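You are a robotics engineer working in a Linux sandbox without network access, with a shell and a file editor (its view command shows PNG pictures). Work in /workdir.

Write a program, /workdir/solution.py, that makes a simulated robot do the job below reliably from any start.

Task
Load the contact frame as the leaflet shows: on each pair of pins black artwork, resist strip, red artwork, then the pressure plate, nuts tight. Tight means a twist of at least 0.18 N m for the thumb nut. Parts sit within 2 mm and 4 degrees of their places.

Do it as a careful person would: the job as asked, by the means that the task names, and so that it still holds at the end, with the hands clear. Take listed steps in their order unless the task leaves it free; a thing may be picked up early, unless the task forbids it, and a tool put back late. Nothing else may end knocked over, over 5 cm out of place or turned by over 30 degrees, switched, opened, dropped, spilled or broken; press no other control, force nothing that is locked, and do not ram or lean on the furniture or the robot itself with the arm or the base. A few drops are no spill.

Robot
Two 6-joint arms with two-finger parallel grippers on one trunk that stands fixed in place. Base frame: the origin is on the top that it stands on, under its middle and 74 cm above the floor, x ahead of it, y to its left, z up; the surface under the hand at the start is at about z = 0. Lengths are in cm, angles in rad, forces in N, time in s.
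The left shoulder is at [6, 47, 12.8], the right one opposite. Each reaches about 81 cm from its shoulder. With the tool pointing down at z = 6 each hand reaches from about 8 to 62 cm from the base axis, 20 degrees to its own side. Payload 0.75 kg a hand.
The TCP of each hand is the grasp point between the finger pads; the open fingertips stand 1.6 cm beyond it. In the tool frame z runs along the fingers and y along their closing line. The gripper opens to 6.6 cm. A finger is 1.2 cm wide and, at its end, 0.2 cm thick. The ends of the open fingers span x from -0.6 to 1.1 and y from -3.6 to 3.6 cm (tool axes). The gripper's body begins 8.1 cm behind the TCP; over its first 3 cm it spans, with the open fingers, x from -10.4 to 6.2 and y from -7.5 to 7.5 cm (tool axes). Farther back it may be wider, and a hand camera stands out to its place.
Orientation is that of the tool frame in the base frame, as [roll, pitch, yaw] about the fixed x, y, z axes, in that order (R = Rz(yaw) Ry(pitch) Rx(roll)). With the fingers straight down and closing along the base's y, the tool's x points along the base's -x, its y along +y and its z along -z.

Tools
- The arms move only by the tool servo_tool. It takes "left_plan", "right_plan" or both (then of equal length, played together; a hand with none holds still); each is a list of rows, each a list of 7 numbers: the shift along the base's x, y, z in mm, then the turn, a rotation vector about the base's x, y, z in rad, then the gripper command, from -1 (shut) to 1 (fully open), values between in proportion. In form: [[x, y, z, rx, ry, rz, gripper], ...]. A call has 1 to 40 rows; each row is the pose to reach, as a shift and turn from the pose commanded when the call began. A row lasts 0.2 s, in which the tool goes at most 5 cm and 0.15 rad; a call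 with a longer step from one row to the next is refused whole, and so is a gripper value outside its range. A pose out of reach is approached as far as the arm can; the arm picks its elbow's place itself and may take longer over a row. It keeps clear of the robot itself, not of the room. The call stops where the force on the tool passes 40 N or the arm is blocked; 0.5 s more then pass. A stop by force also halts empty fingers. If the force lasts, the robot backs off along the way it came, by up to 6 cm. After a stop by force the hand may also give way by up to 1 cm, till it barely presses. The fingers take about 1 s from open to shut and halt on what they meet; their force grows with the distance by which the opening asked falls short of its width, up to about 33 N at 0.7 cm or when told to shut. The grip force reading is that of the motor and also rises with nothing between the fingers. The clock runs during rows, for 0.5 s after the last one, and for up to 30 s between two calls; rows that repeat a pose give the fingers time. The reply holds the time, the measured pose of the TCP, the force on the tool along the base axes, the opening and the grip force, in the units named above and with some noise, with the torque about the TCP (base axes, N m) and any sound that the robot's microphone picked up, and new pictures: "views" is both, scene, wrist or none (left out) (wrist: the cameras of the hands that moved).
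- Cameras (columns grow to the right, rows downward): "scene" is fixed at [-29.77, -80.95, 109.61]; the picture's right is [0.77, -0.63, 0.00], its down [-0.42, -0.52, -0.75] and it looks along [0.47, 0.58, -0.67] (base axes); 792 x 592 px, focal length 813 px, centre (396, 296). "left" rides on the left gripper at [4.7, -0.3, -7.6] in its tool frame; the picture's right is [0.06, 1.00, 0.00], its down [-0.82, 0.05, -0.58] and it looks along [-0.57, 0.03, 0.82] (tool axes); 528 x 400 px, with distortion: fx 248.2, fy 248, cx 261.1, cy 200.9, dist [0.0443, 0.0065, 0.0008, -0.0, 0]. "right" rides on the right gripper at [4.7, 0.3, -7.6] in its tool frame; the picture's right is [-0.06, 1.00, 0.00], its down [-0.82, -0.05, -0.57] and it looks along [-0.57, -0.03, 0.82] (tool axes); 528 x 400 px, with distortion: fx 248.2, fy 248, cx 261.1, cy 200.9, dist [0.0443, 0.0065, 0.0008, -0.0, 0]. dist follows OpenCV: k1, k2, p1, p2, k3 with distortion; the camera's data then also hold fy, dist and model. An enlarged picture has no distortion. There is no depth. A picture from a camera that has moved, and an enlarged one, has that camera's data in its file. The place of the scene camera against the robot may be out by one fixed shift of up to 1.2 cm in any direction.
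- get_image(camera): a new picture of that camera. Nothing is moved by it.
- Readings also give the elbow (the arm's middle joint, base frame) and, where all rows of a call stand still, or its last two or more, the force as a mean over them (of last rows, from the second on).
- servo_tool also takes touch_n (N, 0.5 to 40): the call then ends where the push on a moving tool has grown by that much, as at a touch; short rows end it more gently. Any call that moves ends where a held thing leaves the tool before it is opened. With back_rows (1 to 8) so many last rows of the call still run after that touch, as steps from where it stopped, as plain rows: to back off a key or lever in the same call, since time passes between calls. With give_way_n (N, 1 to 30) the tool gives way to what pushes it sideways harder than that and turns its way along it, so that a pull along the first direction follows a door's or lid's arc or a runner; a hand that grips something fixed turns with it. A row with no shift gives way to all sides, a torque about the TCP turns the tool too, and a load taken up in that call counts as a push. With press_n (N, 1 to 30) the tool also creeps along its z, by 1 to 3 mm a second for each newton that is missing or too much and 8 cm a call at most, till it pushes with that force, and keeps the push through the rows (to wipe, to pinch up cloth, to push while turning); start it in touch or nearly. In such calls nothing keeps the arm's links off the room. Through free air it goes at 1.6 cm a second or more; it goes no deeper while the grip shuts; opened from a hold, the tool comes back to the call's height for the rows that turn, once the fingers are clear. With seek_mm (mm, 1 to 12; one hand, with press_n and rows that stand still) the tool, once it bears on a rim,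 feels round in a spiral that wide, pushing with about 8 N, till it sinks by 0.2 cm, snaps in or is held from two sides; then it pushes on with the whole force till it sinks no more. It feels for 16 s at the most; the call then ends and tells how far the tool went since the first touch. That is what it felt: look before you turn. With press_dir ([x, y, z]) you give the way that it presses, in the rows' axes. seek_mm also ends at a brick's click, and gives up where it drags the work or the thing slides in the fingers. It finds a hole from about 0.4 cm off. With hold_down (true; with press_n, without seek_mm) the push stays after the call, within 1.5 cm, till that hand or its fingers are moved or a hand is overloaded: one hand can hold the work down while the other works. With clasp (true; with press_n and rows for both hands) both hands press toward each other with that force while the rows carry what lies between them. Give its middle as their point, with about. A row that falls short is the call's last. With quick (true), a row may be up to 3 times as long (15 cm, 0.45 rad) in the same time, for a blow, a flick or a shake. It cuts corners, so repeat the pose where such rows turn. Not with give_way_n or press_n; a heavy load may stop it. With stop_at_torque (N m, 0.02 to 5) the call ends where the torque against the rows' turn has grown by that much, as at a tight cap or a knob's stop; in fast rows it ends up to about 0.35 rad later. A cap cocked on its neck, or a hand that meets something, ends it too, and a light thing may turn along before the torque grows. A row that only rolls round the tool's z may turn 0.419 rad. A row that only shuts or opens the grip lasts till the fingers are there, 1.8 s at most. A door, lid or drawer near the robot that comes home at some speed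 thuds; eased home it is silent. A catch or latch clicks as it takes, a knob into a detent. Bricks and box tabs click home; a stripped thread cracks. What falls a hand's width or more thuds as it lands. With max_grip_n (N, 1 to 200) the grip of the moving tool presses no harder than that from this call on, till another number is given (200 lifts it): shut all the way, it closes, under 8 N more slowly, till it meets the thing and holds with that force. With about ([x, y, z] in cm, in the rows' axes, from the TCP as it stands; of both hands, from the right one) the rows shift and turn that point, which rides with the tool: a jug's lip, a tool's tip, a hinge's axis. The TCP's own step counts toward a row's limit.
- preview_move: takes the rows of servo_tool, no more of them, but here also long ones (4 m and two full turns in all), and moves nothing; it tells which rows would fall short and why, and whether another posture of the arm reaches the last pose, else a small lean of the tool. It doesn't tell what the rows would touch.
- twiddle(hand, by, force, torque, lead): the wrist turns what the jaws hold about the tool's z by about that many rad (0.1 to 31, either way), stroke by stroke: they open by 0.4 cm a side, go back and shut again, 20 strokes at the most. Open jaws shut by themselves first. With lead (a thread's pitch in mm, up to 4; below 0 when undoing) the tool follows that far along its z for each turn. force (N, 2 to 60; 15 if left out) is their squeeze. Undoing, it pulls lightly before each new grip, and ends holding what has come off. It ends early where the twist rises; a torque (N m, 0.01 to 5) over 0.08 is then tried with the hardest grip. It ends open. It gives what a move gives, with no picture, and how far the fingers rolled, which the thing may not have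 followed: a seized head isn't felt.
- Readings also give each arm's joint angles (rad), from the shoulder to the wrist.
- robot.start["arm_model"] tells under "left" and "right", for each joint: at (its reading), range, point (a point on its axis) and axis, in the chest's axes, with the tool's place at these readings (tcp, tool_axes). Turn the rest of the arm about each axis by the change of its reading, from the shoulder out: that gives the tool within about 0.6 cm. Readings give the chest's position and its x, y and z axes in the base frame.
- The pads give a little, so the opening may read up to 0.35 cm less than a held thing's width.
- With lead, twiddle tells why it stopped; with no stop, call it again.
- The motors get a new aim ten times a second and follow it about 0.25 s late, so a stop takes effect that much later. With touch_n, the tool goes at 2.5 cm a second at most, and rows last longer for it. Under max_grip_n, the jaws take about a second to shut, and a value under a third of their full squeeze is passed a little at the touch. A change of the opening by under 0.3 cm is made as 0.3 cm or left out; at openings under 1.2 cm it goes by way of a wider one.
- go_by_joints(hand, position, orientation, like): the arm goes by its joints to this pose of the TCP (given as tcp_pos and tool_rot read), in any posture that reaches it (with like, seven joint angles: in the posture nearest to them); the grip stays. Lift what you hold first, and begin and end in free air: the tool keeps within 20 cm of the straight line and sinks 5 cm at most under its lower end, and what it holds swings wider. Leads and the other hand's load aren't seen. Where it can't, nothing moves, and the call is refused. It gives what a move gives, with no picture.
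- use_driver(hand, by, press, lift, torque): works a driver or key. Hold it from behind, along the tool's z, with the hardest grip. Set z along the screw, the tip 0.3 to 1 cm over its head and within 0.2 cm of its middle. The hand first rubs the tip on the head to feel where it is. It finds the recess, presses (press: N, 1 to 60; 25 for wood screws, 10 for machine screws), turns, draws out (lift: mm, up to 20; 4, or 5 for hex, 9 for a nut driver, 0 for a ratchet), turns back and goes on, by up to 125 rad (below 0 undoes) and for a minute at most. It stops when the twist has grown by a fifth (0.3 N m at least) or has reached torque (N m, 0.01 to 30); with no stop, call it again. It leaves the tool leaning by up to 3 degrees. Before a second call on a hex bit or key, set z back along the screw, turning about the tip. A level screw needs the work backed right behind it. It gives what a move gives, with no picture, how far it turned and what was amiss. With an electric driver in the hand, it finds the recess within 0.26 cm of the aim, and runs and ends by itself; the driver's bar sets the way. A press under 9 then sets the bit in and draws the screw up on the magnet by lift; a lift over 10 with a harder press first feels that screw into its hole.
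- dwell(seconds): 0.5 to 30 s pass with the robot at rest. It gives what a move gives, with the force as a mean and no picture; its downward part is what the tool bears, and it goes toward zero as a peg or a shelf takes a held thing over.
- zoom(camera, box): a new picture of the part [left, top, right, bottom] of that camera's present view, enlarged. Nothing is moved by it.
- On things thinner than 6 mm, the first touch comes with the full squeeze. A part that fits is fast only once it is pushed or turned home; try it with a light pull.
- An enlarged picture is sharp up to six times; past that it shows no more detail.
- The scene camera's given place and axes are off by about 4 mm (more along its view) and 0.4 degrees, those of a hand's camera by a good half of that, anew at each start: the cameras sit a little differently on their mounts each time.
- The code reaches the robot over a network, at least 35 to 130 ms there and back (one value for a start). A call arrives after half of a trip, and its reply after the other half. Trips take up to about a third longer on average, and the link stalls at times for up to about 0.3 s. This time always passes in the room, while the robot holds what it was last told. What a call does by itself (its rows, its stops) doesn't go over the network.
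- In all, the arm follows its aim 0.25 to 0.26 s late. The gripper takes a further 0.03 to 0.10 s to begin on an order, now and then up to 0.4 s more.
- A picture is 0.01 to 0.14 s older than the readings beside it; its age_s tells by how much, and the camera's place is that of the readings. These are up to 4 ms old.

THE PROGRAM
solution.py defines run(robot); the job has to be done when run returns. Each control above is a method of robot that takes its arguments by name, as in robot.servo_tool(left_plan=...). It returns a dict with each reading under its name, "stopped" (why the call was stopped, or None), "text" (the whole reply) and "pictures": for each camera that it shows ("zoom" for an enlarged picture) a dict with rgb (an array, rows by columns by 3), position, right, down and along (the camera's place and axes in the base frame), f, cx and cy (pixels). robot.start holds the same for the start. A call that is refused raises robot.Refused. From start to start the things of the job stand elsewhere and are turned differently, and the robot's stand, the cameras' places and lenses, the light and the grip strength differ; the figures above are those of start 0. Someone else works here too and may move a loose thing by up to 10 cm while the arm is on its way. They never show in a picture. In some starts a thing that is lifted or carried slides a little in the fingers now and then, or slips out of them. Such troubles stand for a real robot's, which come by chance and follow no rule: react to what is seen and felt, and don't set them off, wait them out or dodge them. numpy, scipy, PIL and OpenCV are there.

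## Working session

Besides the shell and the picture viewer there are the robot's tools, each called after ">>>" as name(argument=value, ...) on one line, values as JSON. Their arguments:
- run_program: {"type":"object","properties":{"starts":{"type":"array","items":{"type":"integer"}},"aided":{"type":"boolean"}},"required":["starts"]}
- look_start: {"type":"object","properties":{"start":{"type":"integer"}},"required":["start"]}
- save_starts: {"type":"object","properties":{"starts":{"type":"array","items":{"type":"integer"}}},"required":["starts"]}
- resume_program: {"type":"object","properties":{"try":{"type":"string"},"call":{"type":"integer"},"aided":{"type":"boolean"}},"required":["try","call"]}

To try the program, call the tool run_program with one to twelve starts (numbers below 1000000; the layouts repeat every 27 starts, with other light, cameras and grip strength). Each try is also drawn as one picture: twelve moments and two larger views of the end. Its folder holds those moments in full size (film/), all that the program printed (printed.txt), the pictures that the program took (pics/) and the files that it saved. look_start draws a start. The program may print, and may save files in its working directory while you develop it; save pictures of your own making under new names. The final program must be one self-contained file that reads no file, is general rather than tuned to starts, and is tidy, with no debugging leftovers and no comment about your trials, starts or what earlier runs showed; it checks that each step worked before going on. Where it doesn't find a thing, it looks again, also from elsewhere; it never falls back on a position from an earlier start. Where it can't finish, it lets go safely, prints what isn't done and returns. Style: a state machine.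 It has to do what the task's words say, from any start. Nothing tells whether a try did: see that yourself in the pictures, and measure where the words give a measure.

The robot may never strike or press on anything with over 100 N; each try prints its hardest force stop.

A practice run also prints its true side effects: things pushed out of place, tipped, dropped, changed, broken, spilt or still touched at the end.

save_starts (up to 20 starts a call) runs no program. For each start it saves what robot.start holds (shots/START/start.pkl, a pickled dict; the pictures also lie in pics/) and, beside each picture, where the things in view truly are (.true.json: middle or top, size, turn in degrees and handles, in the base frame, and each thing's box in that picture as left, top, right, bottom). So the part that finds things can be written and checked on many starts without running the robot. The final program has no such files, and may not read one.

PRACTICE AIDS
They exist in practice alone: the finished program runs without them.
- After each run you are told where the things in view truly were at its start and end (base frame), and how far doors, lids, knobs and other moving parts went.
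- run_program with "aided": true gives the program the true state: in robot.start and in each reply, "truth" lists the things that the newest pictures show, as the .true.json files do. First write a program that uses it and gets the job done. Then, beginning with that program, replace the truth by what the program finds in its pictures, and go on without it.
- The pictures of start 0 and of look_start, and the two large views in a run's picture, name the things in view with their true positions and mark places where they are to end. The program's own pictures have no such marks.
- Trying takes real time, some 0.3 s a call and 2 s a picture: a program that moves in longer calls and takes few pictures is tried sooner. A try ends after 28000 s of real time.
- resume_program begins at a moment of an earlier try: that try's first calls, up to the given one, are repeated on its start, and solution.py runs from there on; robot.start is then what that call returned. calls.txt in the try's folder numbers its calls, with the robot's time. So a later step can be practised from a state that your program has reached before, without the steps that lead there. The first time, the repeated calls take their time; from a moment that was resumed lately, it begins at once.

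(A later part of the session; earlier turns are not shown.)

```bash
cd /workdir && cat src/60_hand.py
```

```text
# ---------------------------------------------------------------------------
# What a hand can do at the bench
# ---------------------------------------------------------------------------

NUT_IN_HAND = np.array([0.05, 0.0, 1.62])   # the point of the fingers that a nut is turned about
STROKE = 2.65                               # the wrist rolls from this angle to its opposite
SEATING_TWIST, TIGHT_TWIST = 0.12, 0.18     # N m
AMPLE_TWIST, MOST_TWIST = 0.26, 0.42        # what is aimed at, and what is not to be passed
TWIST_DOUBT = 0.05                          # what the wrist's friction may add to a reading


@dataclass
class Choice:
    """A pose that the hand could take, with its cost and what it stands for."""
    cost: float
    T: np.ndarray
    meaning: object = None


class Hand(Arm):
    def __init__(self, robot, side, bench):
        super().__init__(robot, side)
        self.bench = bench
        self.load = None    # the thing that it holds, with its pose in tool axes
        self.variety = 0.0  # how far it strays from the cheapest pose, so as not to repeat what has failed
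        self.random = np.random.default_rng(0)

    @property
    def calibrated(self):
        return len(self.calibration.sightings) >= 5

    def park(self):
        """Goes to its own side. From an outstretched arm, a straight move might bend the elbow the wrong way."""
        outstretched = self.q[2] < 0.6 and self.tool[2, 3] > 2 * TRAVEL_HEIGHT
        (self.swing if outstretched else self.travel)(fingertips_at(np.r_[self.chain.shoulder[:2] + (26, 0), 22], 0.0))

    # ----- choosing poses

    def rated(self, choices, opening, part=None):
        """The choices that the arm can reach and leave again, the cheapest first."""
        rated = []
        for choice in choices:
            postures = [self.posture(T) for T in (choice.T, shift(z=3) @ choice.T)]
            if all(q is not None for q in postures) and self.posture(self.raised(choice.T)) is not None:
                cost = choice.cost + self.variety * self.random.random() + max(map(self.chain.strain, postures))
                cost += self.bench.crowding(choice.T, opening, part) if cost < np.inf else 0.0
                cost += 3 * sum(norm(pose_gap(choice.T, T) / (3, 3, 3, 0.3, 0.3, 0.6)) < 1 for T in self.shunned)
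                rated += [Choice(cost, choice.T, choice.meaning)] if cost < np.inf else []
        return sorted(rated, key=lambda choice: choice.cost)

    def first_allowed(self, choices):
        return next((choice for choice in choices[:50] if self.may_travel(choice.T)), None)

    def grasps(self, part):
        """Ways to take a part; each stands for the tool's pose in the part's axes."""
        kind, choices = part.kind, []
        for (rank, (back, lean)), tilt, angle in product(enumerate(kind.holds), kind.tilts, kind.turns):
            over = turn(Z_AXIS, angle) @ shift(-back)
            drop = kind.width / 2 * np.sin(abs(tilt) * DEG)
            room = (part.T @ over)[2, 3]
            if not tilt or room > 1:
                hold = (over @ shift(z=max(kind.tips - drop, -room)) @ turn(X_AXIS, tilt * DEG)
                        @ fingertips_at(np.zeros(3), 0.0, lean * DEG))
                choices.append(Choice(0.6 * rank + abs(tilt) / 8, part.T @ hold, hold))
        return self.rated(choices, kind.opening, part)

    def viewpoints(self, point, distances, leans, headings=ANY_WAY[::2]):
        """Poses from which the camera has a point in view, at these distances and leans (degrees)."""
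        return self.rated([Choice(abs(lean - 15) / 15, self.view_pose(point, distance, heading, lean * DEG))
                           for distance, lean, heading in product(distances, leans, headings)], FULL_OPENING)

    # ----- seeing

    def see(self):
        return self.mask_load(self.look())

    def mask_load(self, view):
        view.blockers = [solid.placed(inv(self.calibration.mount)) for solid in self.load.solids] if self.load else []
        return view

    def fit(self, view, thing, T, freedom, reach):
        """Fits a thing expected at T in the camera, with an enlarged picture if it is small."""
        views = [view]
        if thing.kind.round:
            views.append(self.zoom(view, apply(T, thing.shape.edges(inv(T)[:3, 3]).at)))
        offsets = product(*[(-1.5 * reach, 0, 1.5 * reach) if play >= reach else (0,) for play in freedom[:3]])
        return best_fit(views, thing.shape, T, freedom, reach, [shift(*offset) for offset in offsets if any(offset)])

    def sight(self, thing, freedom, reach, view=None, support=0.55):
        """Checks that a thing is about where it is believed to be, and returns the fit."""
        kind, view = thing.kind, view or self.see()
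        fit = self.fit(view, thing, inv(self.camera) @ thing.T, freedom, reach)
        plain = fit.support > 0.8 or kind.round or kind is FRAME
        if not (fit.confirms(0.02 if kind is FRAME else 0.15, support)
                and (plain or colour_of(view, thing.shape, fit.T) is kind.colour)):
            raise NotSeen(thing)
        return fit

    def track(self, part, closeness=1.0):
        """Corrects the pose of a loose part; closeness scales how far off it may be."""
        fit = self.sight(part, closeness * np.array(part.kind.play), 0.15 + 0.55 * closeness, support=0.6)
        T = at_rest(part.kind, self.camera, fit)
        if apply(T, part.kind.marks)[:, 2].min() < -0.6:
            raise NotSeen(part)
        part.T = T

    def views_of(self, point, distance, leans, count=1, headings=ANY_WAY[::2]):
        """Goes to so many views of a point, each from another side, and yields them."""
        choices = self.viewpoints(point, (distance,), leans, headings)
        for _ in range(count):
            choice = self.first_allowed(choices)
            if choice is None:
                return
            choices = [other for other in choices if abs(wrap(yaw_of(other.T) - yaw_of(choice.T))) > 1.3]
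            self.grip = self.grip if self.load else 1.0
            self.travel(choice.T)
            yield self.see()

    def lookouts(self, near, area, looks):
        """Goes to high views, first so many of a place and then of the area round it, and yields them."""
        grid = [area + (x, y, 0) for x, y in product((-17, 0, 17), (-24, 0, 24))]
        grid = sorted((point for point in grid if norm(point - near) > 5), key=lambda point: norm(point - near))
        for point, count in [(near, looks)] + [(point, 1) for point in grid] + [(point, 3) for point in grid]:
            for view in self.views_of(point, 32, (15, 30, -5, -25), count):
                yield view, self.camera

    def track_frame(self, view, play, reach):
        """Corrects the pose of the frame, which lies flat but may have slid by about play."""
        frame = self.bench.frame
        frame.T = flat_pose(*frame.at[:2], 0.0, yaw_of(frame.T))
        frame.T = self.camera @ self.sight(frame, (play, play, 0.04, 0.0015, 0.0015, play / 12), reach, view).T

    def sight_frame(self):
        """Corrects the frame's pose from a view above it."""
        self.track_frame(next(self.views_of(self.bench.frame.at + 3 * Z_AXIS, 22, (15, 0)), None), 0.7, 0.7)

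    def views_of_seat(self, seat):
        """Views of a seat from several sides; a small part's height shows only at a slant."""
        distance, leans = (17, (-5, -15)) if seat.kind.round else (22 if seat.kind is PLATE else 17, (15, 0))
        return self.views_of(self.bench.seated(seat).at + Z_AXIS, distance, leans, 3)

    def sees_seated(self, seat, rest, view):
        """Whether a view shows the seat's part in its place, or no more than rest above it."""
        part, kind = self.bench.seated(seat), seat.kind
        freedom = (0.05, 0.05, 0.3, 0.02, 0.02, 0.001) if kind.round else (0.3, 0.3, 0.3, 0.02, 0.03, 0.05)
        try:
            fit = self.sight(Thing(kind, shift(z=rest) @ part.T, part.shape), freedom, 0.4, view, kind.support - 0.17)
        except NotSeen:
            return False
        if kind is RESIST and is_partly_dark(view, part.shape, fit.T):   # these are the black artwork's edges
            return False
        found = self.camera @ fit.T
        gaps = apply(found, kind.marks) - apply(part.T, kind.marks)
        return bool(np.abs(gaps[:, :2]).max() < 0.25 and tilt_of(found) < 6 * DEG
                    and -0.4 < gaps[:, 2].max() < rest + 0.35)

    def calibrate(self, thing, count, leans):
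        """Learns the arm's true kinematics from views of a thing, each chosen to teach the most."""
        model, aim = self.calibration, thing.at + 2 * Z_AXIS
        choices = self.viewpoints(aim, (16, 22, 30), leans)
        for _ in range(count + 4):
            if len(model.sightings) >= count:
                break
            for choice in choices:
                expected = inv(choice.T @ model.mount) @ thing.T
                choice.meaning = (-model.gain(self.posture(choice.T), expected) if model.sightings
                                  else choice.cost - norm(expected[:3, 3]))
            choice = self.first_allowed(sorted(choices, key=lambda choice: choice.meaning))
            if choice is None:
                break
            self.travel(choice.T)
            self.learn_from(thing)
            choices = [other for other in choices if other is not choice and self.posture(other.T) is not None]
        if not self.calibrated:
            raise NotSeen(thing)

    def learn_from(self, thing):
        view, T = self.see(), inv(self.camera) @ thing.T
        doubt = self.calibration.doubt(self.q, T)[:3].max()
        if doubt > 0.15:
            fits = Overhead(view, self.camera, thing.at, thing.kind.size + 2 + 3 * doubt).find(thing, shown=0.3)
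            T = min((fit.T for fit in fits), key=lambda found: norm((found - T)[:3, 3]), default=T)
        fit = self.fit(view, thing, T, (2, 2, 2, 0.15, 0.15, 1), 0.5)
        if fit.confirms(0.3):
            self.calibration.learn(self.q, fit, thing.T)

    # ----- taking and putting

    def holds(self, kind):
        return -0.45 < self.opening - kind.width < 0.45

    def take_hold(self, part, hold):
        """Shuts the fingers on a part, with the tool at pose hold in the part's axes. Returns its pose in tool axes."""
        kind = part.kind
        over = kind.height - kind.tips + 0.8
        self.grip = 2 * kind.opening / FULL_OPENING - 1
        self.travel(self.raised(shift(z=over) @ part.T @ hold))
        self.track(part)
        self.go(shift(z=over) @ part.T @ hold)
        self.track(part, 0.25)
        grasp = part.T @ hold
        grazes = apply(grasp, hand_outline(kind.opening)[0])[:, 2].min() < 0.2
        try:
            self.settle(shift(z=over - 0.4) @ grasp, sideways=0.15, vertical=0.5)
            self.settle(grasp, sideways=0.15, vertical=0.2, touching=grazes)
        except Stopped:
            self.shunned.append(grasp)
            raise
        in_hand = inv(self.tool) @ part.T
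        in_hand[1, 3] = 0.0
        self.set_fingers(0, kind.force)
        if not self.holds(kind):
            self.shunned.append(grasp)
            raise Trouble(f"the fingers closed to {self.opening} cm on the {kind.name}")
        self.bench.forget(part)
        return in_hand

    def pick(self, part, hold):
        """Takes a part and lifts it clear."""
        self.load = Thing(part.kind, self.take_hold(part, hold), HeldPin() if part.kind is PIN else None)
        if part.at[2] == Berth.top:
            self.bench.note(Thing(BERTH, shift(z=-Berth.top) @ part.T))
        for height in (0.6, 1.6, 3.0):
            self.go(shift(z=height) @ self.bench.drawn_clear(part) @ hold, touching=height < 2)
        self.measure(0.4)

    def drag(self, part, hold, way):
        """Takes hold of a part, slides it this way with whatever it stands in, and lets go."""
        self.take_hold(part, hold)
        self.go(pose(way) @ self.tool, touching=True)
        self.set_fingers(part.kind.opening)
        self.go(self.lifted(self.tool, 3))

    def slide(self, part, length):
        """Presses the shut fingers onto a strip near its leading end, and slides it along its length."""
        bench, way, choices = self.bench, length * part.T[:3, 0] * (1, 1, 0), []
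        for aside, heading, lean in product((0, -1.2, 1.2), ANY_WAY[::2], (0, 20)):
            x, y, z = apply(part.T, (np.sign(length) * 3.5, aside, part.kind.height))
            T = fingertips_at((x, y, max(z, Frame.base)), heading, lean * DEG)
            path = [pose(share * way) @ T for share in np.linspace(0, 1, 9)]
            gap, end = min(bench.gap_to_posts(P, 0.0, part) for P in path), self.posture(shift(z=-1) @ path[-1])
            if gap > 0.3 and end is not None:
                room = bench.gaps(np.vstack([apply(P, hand_outline(0.0)[0]) for P in path]), but=bench.frame).min()
                cost = abs(aside) / 2 + 1 / gap + 0.5 / max(room, 0.2) + self.chain.strain(end)
                choices.append(Choice(cost, shift(z=1.2) @ T))
        choice = self.first_allowed(self.rated(choices, 0.0, part))
        if choice is None:
            raise Trouble(f"the {part.kind.name} at {part.at.round(1)} cannot be reached")
        self.set_fingers(0, part.kind.force)
        self.travel(choice.T)
        self.settle(choice.T, sideways=0.3, vertical=0.2)
        for depth in np.arange(2, 10) * 0.5:
            pressed, before = shift(z=-depth) @ choice.T, self.tool[2, 3]
            self.go(pressed, touching=True)
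            if self.tool[2, 3] > before - 0.15:
                break
        self.go(pose(way) @ pressed, touching=True)
        self.go(self.lifted(self.tool, 3), touching=True)

    def measure(self, reach=0.3):
        """Finds how the load sits between the fingers, and returns the picture."""
        load, view = self.load, self.look()
        if not self.holds(load.kind):
            raise Trouble(f"the {load.kind.name} has left the fingers")
        T = inv(self.calibration.mount) @ load.T
        views = [copy.copy(view)]
        freedom = (0.2, 0.1, 0.1, 0.03, 0.06, 0.03)
        if load.kind.round:
            views.append(self.zoom(view, apply(T, load.shape.edges(inv(T)[:3, 3]).at)))
            freedom = (0.1, 0.1, 0.04, 0.04, 0.04, 0.001)
            for each in views:
                each.free = np.ones_like(each.free)
        pads = inv(load.T) @ shift(z=1.2)
        slips = [pads @ shift(x, 0, z) @ turn(Y_AXIS, angle * DEG) @ inv(pads)
                 for x, z, angle in product((-0.5, 0, 0.5), (0, 0.5), (-12, -5, 0, 5, 12))]
        fit = best_fit(views, load.shape, T, freedom, reach, slips, sure=0.58 if load.kind is PIN else 0.8)
        if fit.support < 0.45:
            raise Trouble(f"the {load.kind.name} is not seen between the fingers")
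        load.T = self.calibration.mount @ fit.T
        return self.mask_load(view)

    def best_turn(self, T, height):
        """The cheapest of the equivalent turns with which the load can be brought to a height over T."""
        kind = self.load.kind
        turns = [turn(Z_AXIS, angle) for angle in kind.turns]
        choices = [Choice(0.0, T @ shift(z=height) @ each @ inv(self.load.T), each) for each in turns]
        return self.first_allowed(self.rated(choices, kind.width + 1.2))

    def release(self):
        self.set_fingers(self.load.kind.width + 1.2)
        self.load = None
        self.go(self.lifted(self.tool, 3))

    def set_down(self, T):
        """Lays the load on the bench at pose T."""
        def goal(height):
            return shift(z=height) @ T @ inv(self.load.T)
        kind, low = self.load.kind, max(0.08, 0.08 - apply(inv(self.load.T), FINGERTIP)[2])
        self.travel(goal(low + 2))
        self.measure()
        self.settle(goal(low + 0.8), sideways=0.2, vertical=0.2)
        self.dip(1.0, FINGERTIP)
        self.release()
        self.bench.note(Thing(kind, T))

    def insert(self, seat):
        """Brings the load onto its hole, pins or studs, and lets go only once it has gone in."""
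        frame, load, kind = self.bench.frame, self.load, seat.kind
        choice = self.best_turn(frame.T @ shift(*seat.at), seat.let_go)
        if choice is None:
            raise BadHold(f"the {kind.name} cannot be brought to its place as it is held")

        def goal(height):
            return frame.T @ shift(*seat.at) @ shift(z=height) @ choice.meaning @ inv(load.T)

        def height_over_entry():
            marks = apply(load.T, kind.marks)
            return (apply(self.tool, marks) - apply(goal(seat.entry), marks))[:, 2]

        self.travel(goal(seat.entry + 6))
        self.track_frame(self.measure(), 0.3, 0.5)
        bearing = self.random.uniform(0, 2 * np.pi)
        for attempt in range(6):
            self.go(goal(seat.entry + 0.7), touching=attempt > 0)
            self.track_frame(self.measure(), 0.05, 0.25)
            marks = apply(load.T, kind.marks)
            middle = marks.mean(0)
            slope = self.dip_slope(middle)
            aside = rot(Z_AXIS * (bearing + 2.4 * attempt)) @ X_AXIS * 0.04 * max(attempt - 1, 0)
            lead = pose(0.22 * slope / slope[2] * (1, 1, 0) + aside)
            self.settle(lead @ goal(seat.entry + 0.2), marks, 0.07, 0.1)
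            self.dip(height_over_entry().mean() + (0.8 if kind.round else 0.55), middle)
            if height_over_entry().max() > -0.35:
                self.dip(height_over_entry().mean() + 0.8, middle, wiggle=0.05)
            if not kind.round:
                self.measure()
            if height_over_entry().max() < -0.25 and self.miss(goal(0.0), apply(load.T, kind.marks))[0] < 0.6:
                break
        else:
            raise BadHold(f"the {kind.name} does not go into its place")
        height = seat.entry + height_over_entry().mean()
        while height > seat.let_go + 0.01:
            height = max(height - 0.6, seat.let_go)
            self.go(goal(height), touching=True)
        self.release()

    # ----- screwing

    def over_nut(self, nut, height=0.0, roll=None):
        """The upright tool pose that grips a nut, at the wrist's present roll or at this one."""
        def upright(heading):
            R = hand_axes(heading)
            return pose(nut.at + (0, 0, NUT.tips + height) - R @ NUT_IN_HAND, R)
        if roll is None:
            return upright(yaw_of(self.tool) + np.pi)
        q = self.posture(upright(0.0))
        if q is None:
            raise Trouble(f"the thumb nut at {nut.at.round(1)} cannot be reached from above")
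        return upright((roll - q[5]) * self.chain.forward(q)[1][5, 2])

    def knurl(self, view, nut):
        """How the ribs of the gripped nut are turned against the hand, up to a whole number of ribs."""
        angles = np.arange(8 * Nut.ribs) * np.pi / 4 / Nut.ribs
        rim = np.c_[1.26 * np.cos(angles), 1.26 * np.sin(angles), np.full(len(angles), Nut.top)]
        close = self.zoom(view, apply(nut.T, rim))
        close.free[:] = 1
        nut.T = fit_shape([close], nut.shape, nut.T, (0.1, 0.1, 0.1, 0.005, 0.005, 0.001), 0.25).T
        green = close.sample(close.pixels(apply(nut.T, rim))[None])[0, :, 1]
        return np.angle(green @ np.exp(1j * Nut.ribs * angles)) / Nut.ribs

    def tighten(self, nut):
        """Turns the gripped nut on in short steps for as long as it resists.

        Returns the greatest twist felt once the nut is very tight, the fingers slide round on it, or the hand
        begins to drag the frame; None where the nut turns freely or the stroke is used up.
        """
        view, held, rib = self.see(), Thing(NUT, inv(self.camera) @ nut.T), 2 * np.pi / Nut.ribs
        phase, slid, width, lowest = self.knurl(view, held), 0.0, self.opening, self.tool[2, 3] - 0.12
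        twists_felt, places = [], []
        while self.q[5] > 0.2 - STROKE:
            self.roll(self.q[5] - 0.4 * rib, press=self.tool[2, 3] > lowest)
            before, phase = phase, self.knurl(view, held)
            slid += wrap(phase - before - 0.2 * rib, rib) + 0.2 * rib
            nut.T = self.camera @ held.T
            twists_felt.append(self.twist)
            places.append(apply(self.tool, NUT_IN_HAND)[:2])
            strayed = norm(places[-1] - places[-8:][0])
            if slid > 1.1 * rib or strayed > 0.16 or self.opening < width - 0.1 or self.twist > MOST_TWIST:
                return max(twists_felt)
            if len(twists_felt) >= 3 and max(twists_felt[-3:]) < SEATING_TWIST and slid < 0.5 * rib:
                break
        return None

    def screw(self, seat, gap_left=None):
        """Turns a nut down, stroke by stroke, till about this gap is left under it, or till it is tight.

        Returns the angle of the longest stroke.
        """
        nut = self.bench.seated(seat)
        nut.T = shift(z=seat.let_go / 2) @ nut.T
        self.grip = 2 * NUT.opening / FULL_OPENING - 1
        self.travel(self.over_nut(nut, 3.0, STROKE))
        nut.T = self.camera @ self.sight(nut, (0.5, 0.5, 0.4, 0.005, 0.005, 0.001), 0.6).T
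        self.go(self.over_nut(nut))
        twists_felt, longest = [], 0.0
        for _ in range(24):
            begin = STROKE - 0.175 * len(twists_felt)   # how well the pads bite depends on where they meet the ribs
            self.roll(begin)
            nut.T = self.camera @ self.sight(nut, (0.3, 0.3, 0.15, 0.005, 0.005, 0.001), 0.5).T
            gap = nut.at[2] - seat.at[2]
            to_go = np.inf if gap_left is None else 2 * np.pi * (gap - gap_left) / Nut.pitch
            if to_go < 2:
                break
            self.settle(self.over_nut(nut), (NUT_IN_HAND,), 0.07, 0.15)
            self.set_fingers(0, 200)
            if not self.holds(NUT):
                raise Trouble("the fingers missed the nut")
            twist = self.tighten(nut) if gap_left is None and gap < 0.2 else None
            if twist is None:
                self.roll(max(self.q[5] - to_go, -STROKE), press=True, stop_at_torque=SEATING_TWIST)
                if not self.holds(NUT):
                    raise Trouble("the fingers slid off the nut")
                nut.T[:2, 3] = apply(self.tool, NUT_IN_HAND)[:2]
            else:
                twists_felt.append(twist - TWIST_DOUBT)
                seat.twist = max(twists_felt)
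            longest = max(longest, begin - self.q[5])
            self.set_fingers(NUT.opening)
            if twists_felt and (seat.twist > AMPLE_TWIST or len(twists_felt) >= (3 if seat.twist > TIGHT_TWIST else 6)):
                break
        else:
            raise Trouble("the nut does not come tight")
        self.go(shift(z=3) @ self.tool)
        return longest
```

```bash
cd /workdir && cat src/50_bench.py src/35_search.py src/33_kinds.py
```

```text
# ---------------------------------------------------------------------------
# What is known about the bench
# ---------------------------------------------------------------------------


def hand_outline(opening):
    """Points on the fingers and on the gripper's body, in tool axes."""
    fingers = [(x, side * (opening / 2 + out), z) for side in (-1, 1)
               for z, out, xs in ((1.62, 0.3, (-0.3, 1.0)), (1.05, 0.5, (-0.4, 1.1)), (0.3, 0.8, (-0.5, 1.3)),
                                  (-1.0, 1.4, (-0.7, 1.7)), (-2.5, 2.0, (-1.0, 2.1)), (-4.0, 2.7, (-1.2, 2.6)),
                                  (-5.5, 2.9, (-1.0, 2.2))) for x in xs]
    body = [(x, side * y, z) for side in (-1, 1)
            for x, y, z in ((2.5, 7.5, -8.1), (-2.5, 7.5, -8.1), (2.5, 4, -8.1), (-2.5, 4, -8.1), (6.2, 2.3, -7.6),
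                            (-6.5, 2.5, -8.1), (-10.4, 2.5, -8.1), (-10.4, 0, -8.1), (-10.4, 2.5, -13))]
    return np.array(fingers), np.array(body)


def finger_gaps(points, opening):
    """Roughly how far each point (tool axes) is from the room that the fingers need to shut from this opening."""
    x, out, back = points[:, 0], np.abs(points[:, 1]) - opening / 2, 1.62 - points[:, 2]
    sides = np.array([np.maximum(-0.3 - 0.16 * back - x, x - 1.0 - 0.28 * back),
                      np.maximum(-0.8 - out, 0.92 * (out - 0.3 - 0.42 * back)), -back])
    return np.linalg.norm(np.maximum(sides, 0), axis=0) + np.minimum(sides.max(0), 0)


class Bench:
    """The frame with its seats, and the things round it."""
    ROBOT = ([rod((0, 0), 5.5, (0, 7)), rod((0, 0), 2.5, (0, 60))]
             + [rod((6, y), radius, (0, top)) for y in (-47, 47) for radius, top in ((9, 1), (6, 9))])

    def __init__(self):
        self.seats = seats_in_order()
        self.frame = Thing(FRAME, np.eye(4), Frame(self.seats))
        self.things = []
        self.failed = []    # finds that came to nothing

    def seated(self, seat):
        """The seat's part as it is meant to sit."""
        return Thing(seat.kind, self.frame.T @ shift(*seat.at), seat.shape)

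    def loose(self, kind):
        return [thing for thing in self.things if thing.kind is kind]

    def needed(self, kind):
        """How many loose things of a kind there have to be."""
        return (kind in (LEAFLET, HOLDER)) + sum(seat.kind is kind and not seat.filled for seat in self.seats)

    def lacking(self, spread=2.0):
        """The kinds of which too few are known with less than this spread."""
        kinds = dict.fromkeys([LEAFLET] + [seat.kind for seat in self.seats])
        return [kind for kind in kinds if sum(thing.spread < spread for thing in self.loose(kind)) < self.needed(kind)]

    def is_mistaken(self, thing):
        """Whether a find is really a part already seated, a bit of the frame, the holder or the leaflet's print."""
        on_frame = np.all(np.abs(apply(inv(self.frame.T), thing.at)[:2]) < Frame.half)
        if thing.kind.round and on_frame and thing.at[2] < Frame.base / 2:
            return True
        if thing.kind is BLACK and any(norm((holder.at - thing.at)[:2]) < 3 for holder in self.loose(HOLDER)):
            return True
        reach = 0.25 * thing.kind.size + 1.2
        for seat in self.seats:
            lookalike = seat.kind is thing.kind if seat.filled else (seat.kind, thing.kind) == (BLACK, RESIST)
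            if lookalike and norm((self.seated(seat).at - thing.at)[:2]) < reach:
                return True
        places = [apply(inv(leaflet.T), thing.at) for leaflet in self.loose(LEAFLET)]
        return thing.kind is not LEAFLET and any(x > 0 and abs(y) < 21 + x / 2 for x, y, _ in places)

    def note(self, thing):
        """Keeps a find, unless the same thing has been seen better before."""
        thing.spread += sum(map(thing.is_twin_of, self.failed))
        twins = list(filter(thing.is_twin_of, self.things))
        if all(thing.spread <= twin.spread for twin in twins):
            kept = [other for other in self.things if other not in twins] + [thing]
            self.things = [other for other in kept if not self.is_mistaken(other)]

    def note_finds(self, finds):
        """Notes what a view shows, and keeps no more things of a kind than there are: the surest."""
        for thing in finds:
            self.note(thing)
        for kind in {thing.kind for thing in finds}:
            for surplus in sorted(self.loose(kind), key=lambda thing: thing.spread)[self.needed(kind):]:
                self.forget(surplus)

    def forget(self, thing):
        self.things = [other for other in self.things if other is not thing]

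    def doubt(self, part):
        """Drops a find, with the holder's other pins if it is a pin, and trusts later finds in its place less."""
        self.failed.append(part)
        self.things = [other for other in self.things
                       if other is not part and not (part.kind is PIN and other.kind in (PIN, HOLDER))]

    def solids(self, but=None):
        return [solid for thing in self.things + [self.frame] if thing is not but for solid in thing.solids]

    def gaps(self, points, but=None):
        """How far each point is from the nearest known thing."""
        return np.min([solid.distance(points) for solid in self.solids(but) + self.ROBOT], axis=0)

    def gap_to_posts(self, T, opening, part):
        """How near the fingers of a hand at T come to a pin, stud or nut as they shut on a part."""
        posts = [solid for solid in self.solids(but=part) if solid.round]
        axes = [apply(inv(T) @ post.T, np.outer(np.linspace(-1, 1, 7), post.half[2] * Z_AXIS)) for post in posts]
        return min(finger_gaps(axis, opening).min() - post.half[0] - 0.1 for post, axis in zip(posts, axes))

    def crowding(self, T, opening, part=None):
        """A cost that grows as a hand at T comes near to things other than the part that it is to take.

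        It is infinite where the hand would hit one.
        """
        fingers, body = (apply(T, points) for points in hand_outline(opening))
        gaps = self.gaps(np.vstack([fingers, body]), but=part)
        finger_gap, body_gap = gaps[:len(fingers)].min(), min(gaps[len(fingers):].min(), body[:, 2].min())
        if part:
            finger_gap = min(finger_gap, self.gap_to_posts(T, opening, part))
        if finger_gap < -0.3 or body_gap < 1.0:
            return np.inf
        return 2 * max(0, 1 - finger_gap / 0.8) ** 2 + 4 * max(0, 1 - body_gap / 3) ** 2

    def drawn_clear(self, part):
        """A part's pose; for a strip between the beds, drawn out from under the strips that overhang them."""
        x, y, z = apply(inv(self.frame.T), part.at)
        between_beds = part.kind in STRIPS and abs(x) < 14 and abs(y) < 2.5 and z < Frame.top - 0.6
        return pose((np.sign(x) * 14 - x) * between_beds * self.frame.T[:3, 0]) @ part.T

    def free_places(self, kind, near):
        """Where a part could be laid: a strip on an empty berth, else any part on bare bench, the nearest first."""
        outline = kind.shape.edges(1000 * Z_AXIS).at[::4] * (1, 1, 0)
        if Berth.top in kind.rests:
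            for berth in sorted(self.loose(BERTH), key=lambda berth: norm(berth.at - self.frame.at)):
                if all(thing.kind is BERTH or norm((thing.at - berth.at)[:2]) > 6.5 for thing in self.things):
                    yield shift(z=Berth.top) @ berth.T
        spots = [self.frame.at[:2] + offset for offset in product(range(-16, 21, 2), range(-32, 33, 2))]
        for spot, yaw in product(sorted(spots, key=lambda spot: norm(spot - near[:2])),
                                 (0.0,) if kind.round else (np.pi / 2, 0.0)):
            T = flat_pose(*spot, 0.0, yaw)
            points = apply(T, outline)
            if points[:, 0].min() > 14 and self.gaps(points + 0.4 * Z_AXIS).min() > 2.5:
                yield T
# ---------------------------------------------------------------------------
# Searching a picture for a shape that may lie anywhere on the bench
# ---------------------------------------------------------------------------


def colours_inside(view, shape, T):
    """The colours just inside a shape's outline, and how red the picture's bright parts are."""
    edges = seen_edges(shape, inv(T)[:3, 3])
    edges = edges.only((edges.tone == edges.tone[0]).all(1) & (np.abs(edges.along[:, 2]) < 0.1))
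    edges = edges.only(project_edges(view, edges, T)[2])
    pixels = view.pixels(apply(T, edges.at + 0.45 * edges.inward))
    colours = view.sample(pixels[None])[0] if len(pixels) else np.full((1, 3), np.nan)
    return colours, np.percentile(view.rgb[::4, ::4, 0], 90)


def colour_of(view, shape, T):
    """Whether the picture is dark, red or bright just inside a shape's outline."""
    colours, light = colours_inside(view, shape, T)
    red, green, blue = np.median(colours, axis=0)
    if red < 0.75 * light:
        return DARK if green < 0.4 * red + 6 else None
    if green < 0.55 * red and blue > 0.85 * green - 22:
        return RED
    return BRIGHT if green > 0.44 * red else None


def is_partly_dark(view, shape, T):
    colours, light = colours_inside(view, shape, T)
    return np.mean(colours[:, 0] < 0.6 * light) > 0.15


def at_rest(kind, camera, fit):
    """The pose that a fit gives, laid flat along the line of sight where that agrees with it."""
    T, eye = camera @ fit.T, camera[:3, 3]
    top = apply(T, (0, 0, kind.height))
    doubt = norm(top - eye) if kind.holds else np.inf
    for rest in kind.rests:
        if abs(T[2, 3] - rest) < 0.03 * doubt and tilt_of(T) < 0.004 * doubt:
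            top = eye + (top - eye) * (eye[2] - rest - kind.height) / (eye[2] - top[2])
            return flat_pose(*top[:2], rest, yaw_of(T))
    return T


class Overhead:
    """A part of the bench as one view shows it, redrawn from straight above.

    With askew, parts are also sought that have fallen onto other things.
    """
    STEP, WAYS = 0.2, 24
    RISE = 2.6
    TUMBLES = [shift(z=z) @ pose(R=rot(np.array(tilt) * DEG)) for z in (0.0, RISE / 2, RISE)
               for tilt in ((0, 0, 0), (20, 0, 0), (-20, 0, 0), (0, 14, 0), (0, -14, 0))]

    def __init__(self, view, camera, middle, half, askew=False):
        self.view, self.camera, self.askew = view, camera, askew
        spans = [np.arange(centre - half, centre + half, self.STEP) for centre in middle[:2]]
        self.grid = np.stack(np.meshgrid(*spans), -1)
        self.levels = {}

    def level(self, height):
        """Colour slopes along x and y of what lies at this height, and where the view shows it."""
        if height not in self.levels:
            points = apply(inv(self.camera), np.insert(self.grid, 2, height, axis=2))
            pixels = self.view.pixels(points)
            image = self.view.sample(pixels)
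            slopes = [cv2.Sobel(image, cv2.CV_32F, dx, 1 - dx) / 8 for dx in (1, 0)]
            self.levels[height] = slopes, self.view.shows(pixels) & (points[..., 2] > 1)
        return self.levels[height]

    def edge_map(self, heights, tone, way):
        """From 0 to 1: is there such an edge nearby, with its inside toward this way?"""
        angle, maps = way * 2 * np.pi / self.WAYS, []
        cos, sin = np.float32(np.cos(angle)), np.float32(np.sin(angle))
        for height in heights:
            (dx, dy), shown = self.level(height)
            across, along = dx * cos + dy * sin, dy * cos - dx * sin
            if any(tone):
                across, along = across @ np.float32(tone), np.abs(along @ np.float32(tone))
            else:
                across, along = (np.sqrt((v * v) @ np.ones(3, np.float32)) for v in (across, along))
            strength = np.maximum(across - 1.5 * along, 0)
            maps.append(np.where(shown, strength / (strength + 2 + 0.5 * along), np.float32(0.25)))
        return cv2.dilate(np.max(maps, axis=0), np.ones((2, 2), np.uint8))

    def matches(self, like):
        """The poses at which the level edges of a thing like this match best."""
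        kind, edges = like.kind, seen_edges(like.shape, 1000 * Z_AXIS)
        level = np.flatnonzero(np.abs(edges.along[:, 2]) < 0.1)
        edges = edges.only(level[::max(1, len(level) // 60)])
        heights, match = kind.levels, kind.match
        if self.askew and kind.holds:
            heights, match = heights + (heights[-1] + self.RISE,), 0.8 * match
        pad, (rows, columns) = int(kind.size / self.STEP) + 2, self.grid.shape[:2]
        best, best_yaw, maps = np.zeros((rows, columns), np.float32), np.zeros((rows, columns)), {}
        for yaw in yaw_of(like.T) + np.linspace(-kind.swing, kind.swing, int(5 * kind.swing * kind.size) + 1):
            turned, score = edges.placed(turn(Z_AXIS, yaw)), np.zeros_like(best)
            ways = np.arctan2(turned.inward[:, 1], turned.inward[:, 0]) * self.WAYS / (2 * np.pi)
            cells = np.rint(turned.at[:, :2] / self.STEP).astype(int) + pad
            for (x, y), tone, way in zip(cells, edges.tone, np.rint(ways).astype(int) % self.WAYS):
                key = (tuple(tone), way)
                if key not in maps:
                    maps[key] = np.pad(self.edge_map(heights, *key), pad, constant_values=0.25)
                score += maps[key][y:y + rows, x:x + columns]
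            best_yaw[score > best] = yaw
            best = np.maximum(best, score)
        for _ in range(8):
            row, column = np.unravel_index(best.argmax(), best.shape)
            if best[row, column] > match * len(edges.at):
                yield flat_pose(*self.grid[row, column], np.mean(kind.rests), best_yaw[row, column])
            cv2.circle(best, (int(column), int(row)), int(2.0 / self.STEP), 0, -1)

    def find(self, like, shown=0.72):
        """The fits of the things like this one that the view shows, the best first."""
        kind, reach = like.kind, max(0.6, 0.25 * like.kind.size - 3)
        starts = self.TUMBLES if self.askew and kind.holds else []
        starts = starts[::5] if kind.round else starts
        fits = [best_fit([self.view], like.shape, inv(self.camera) @ T, kind.play, reach, starts)
                for T in self.matches(like)]
        fits = sorted((fit for fit in fits if fit.support > kind.support and fit.shown > shown / 2),
                      key=lambda fit: -fit.support)

        def stands_alone(k):
            sight = unit(fits[k].T[:3, 3])
            return all(norm(np.cross(other.T[:3, 3], sight)) > 0.5 * kind.size + 1 for other in fits[:k])

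        return [fit for k, fit in enumerate(fits) if fit.shown > shown and fit.spread < 0.5 and stands_alone(k)
                and kind.colour in (None, colour_of(self.view, like.shape, fit.T))]

    def things(self, kind, needed):
        """All things of a kind that the view shows. Pins are sought in the sockets of their holder."""
        if kind is not PIN:
            return [Thing(kind, at_rest(kind, self.camera, fit), spread=fit.spread)
                    for fit in self.find(Thing(kind, np.eye(4)))]
        found = []
        for holder in self.things(HOLDER, 1):
            pins = [Thing(PIN, holder.T @ shift(*at), spread=holder.spread) for at in Holder.sockets]
            fits = [fit_shape([self.view], pin.shape, inv(self.camera) @ pin.T, 0.15 * np.array(PIN.play), 0.3)
                    for pin in pins]
            pins = [pin for pin, fit in zip(pins, fits)
                    if fit.confirms(0.7, 0.6) and colour_of(self.view, pin.shape, fit.T) is BRIGHT]
            found += [holder] + pins if len(pins) >= min(needed, 2) else []
        return found
# ---------------------------------------------------------------------------
# The kinds of thing, how each is found and taken, and where it goes on the frame
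# ---------------------------------------------------------------------------

TWO_WAYS = (0.0, np.pi)
ANY_WAY = tuple(np.arange(24) * np.pi / 12)
FULL_OPENING = 6.6


@dataclass(eq=False)
class Kind:
    name: str
    shape: object
    size: float                 # from its middle to its farthest edge
    colour: tuple = None
    levels: tuple = ()          # heights above the bench at which its edges are sought
    swing: float = np.pi / 2    # how far it is turned either way in that search
    match: float = 0.5          # the least share of its edges that a find must match
    support: float = 0.78       # the least share that must be confirmed once it is fitted
    rests: tuple = (0.0,)       # heights at which it may lie, the likeliest first
    play: tuple = (1, 1, 1, 0.06, 0.06, 0.3)    # how far off it may be at a first look
    height: float = 0.0
    marks: tuple = ((0, 0, 0),)     # the points that have to meet their holes, pins or studs
    turns: tuple = TWO_WAYS     # turns about its upright that leave it the same
    holds: tuple = ()           # ways to take it, best first: cm off its middle, degrees of lean
    tilts: tuple = (0,)         # degrees by which the hand may also lean sideways on it
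    tips: float = 0.0           # height on the part to which the fingertips go
    width: float = 0.0          # what the fingers close on
    opening: float = FULL_OPENING
    force: float = 200.0

    @property
    def round(self):
        return self.turns is ANY_WAY


def strip_kind(name, colour, shape, support):
    return Kind(name, shape, 7.2, colour, levels=(1.0,), support=support, rests=(Berth.top, 0.0), height=shape.top,
                marks=tuple((x, 0, 0) for x in shape.holes), tips=-0.4, width=5.0, force=15.0,
                holds=((2, 20), (2, 30), (-2, 20), (-2, 30), (-5.2, 30), (-5.2, 36)), tilts=(0, -8, 8))


BLACK = strip_kind("black artwork", DARK, Strip(DARK, 0.3, (6.7, 2.45), 0.55), 0.78)
RESIST = strip_kind("resist strip", BRIGHT, Strip(EITHER, 0.2, (6.75, 2.5), 0.45), 0.88)
RED_FILM = strip_kind("red artwork", RED, Strip(RED, 0.3, (6.7, 2.45), 0.55), 0.78)
STRIPS = (BLACK, RESIST, RED_FILM)
PIN = Kind("register pin", Pin(1.0), Pin.radius, BRIGHT, rests=(Holder.sockets[0][2],),
           play=(1, 1, 0.05, 0.005, 0.005, 0.001), height=Pin.length, turns=ANY_WAY,
           holds=((0, 12), (0, 22), (0, 0), (0, 32)), tips=1.6, width=0.8, opening=2.8)
PLATE = Kind("pressure plate", Plate(), 12.5, DARK, levels=(0.0, Plate.top), height=Plate.handle_top,
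             marks=tuple((0, y, 0) for y in Frame.studs),
             holds=((0, 15), (0, 25), (0, 0)), tips=1.3, width=1.4, opening=4.0)
NUT = Kind("thumb nut", Nut(), Nut.radius, BRIGHT, levels=(Nut.top,), swing=0.0, match=0.72,
           play=(1, 1, 1, 0.02, 0.02, 0.001), height=Nut.top, turns=ANY_WAY,
           holds=((0.1, 0), (0.1, 15), (0.1, 28), (0.1, -20), (0.1, -35)),
           tips=0.5, width=2.55, opening=4.8, force=20.0)
FRAME = Kind("contact frame", Frame(), 14.4, BRIGHT, levels=(Frame.base, Frame.top), support=0.7)
HOLDER = Kind("pin holder", Holder(), 7.9, DARK, levels=(0.0, Holder.top), match=0.7)
LEAFLET = Kind("leaflet", Leaflet(), 21.0, BRIGHT, levels=(0.3,), swing=0.5, match=0.6, support=0.85,
               play=(1, 3, 0.1, 0.01, 0.01, 0.3))
BERTH = Kind("strip rack", Berth(), 5.0)


@dataclass(eq=False)
class Thing:
    kind: Kind
    T: np.ndarray
    shape: object = None
    spread: float = 0.0     # how uncertain its place was when it was found

    def __post_init__(self):
        self.shape = self.shape or self.kind.shape

    @property
    def at(self):
        return self.T[:3, 3]

    @property
    def solids(self):
        return [solid.placed(self.T) for solid in self.shape.solids]

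    def is_twin_of(self, other):
        return other.kind is self.kind and norm((other.at - self.at)[:2]) < 0.5 * self.kind.size + 1.5


@dataclass(eq=False)
class Seat:
    """A part's place in the frame's axes."""
    kind: Kind
    at: tuple
    entry: float    # how far above that place it first meets its hole, pins or studs
    let_go: float   # how far above that place the fingers open
    tried: bool = False     # whether a part has been let go over it
    filled: bool = False
    twist: float = 0.0  # what a nut on it has been felt to withstand, in N m

    def __post_init__(self):
        self.shape = Pin(self.entry) if self.kind is PIN else self.kind.shape


def seats_in_order():
    pin_top, level = Frame.sockets[0][2] + Pin.length, Frame.top
    seats = [Seat(PIN, at, Frame.top - at[2], 0.15) for at in Frame.sockets]
    for kind in STRIPS:
        seats += [Seat(kind, (0, y, level), pin_top - level, 0.7) for y in Frame.beds]
        level += kind.height
    seats.append(Seat(PLATE, (0, 0, level), Frame.stud_top - level, 0.0))
    level += Plate.top
    return seats + [Seat(NUT, (0, y, level), Frame.stud_top - level, 0.6) for y in Frame.studs]
```

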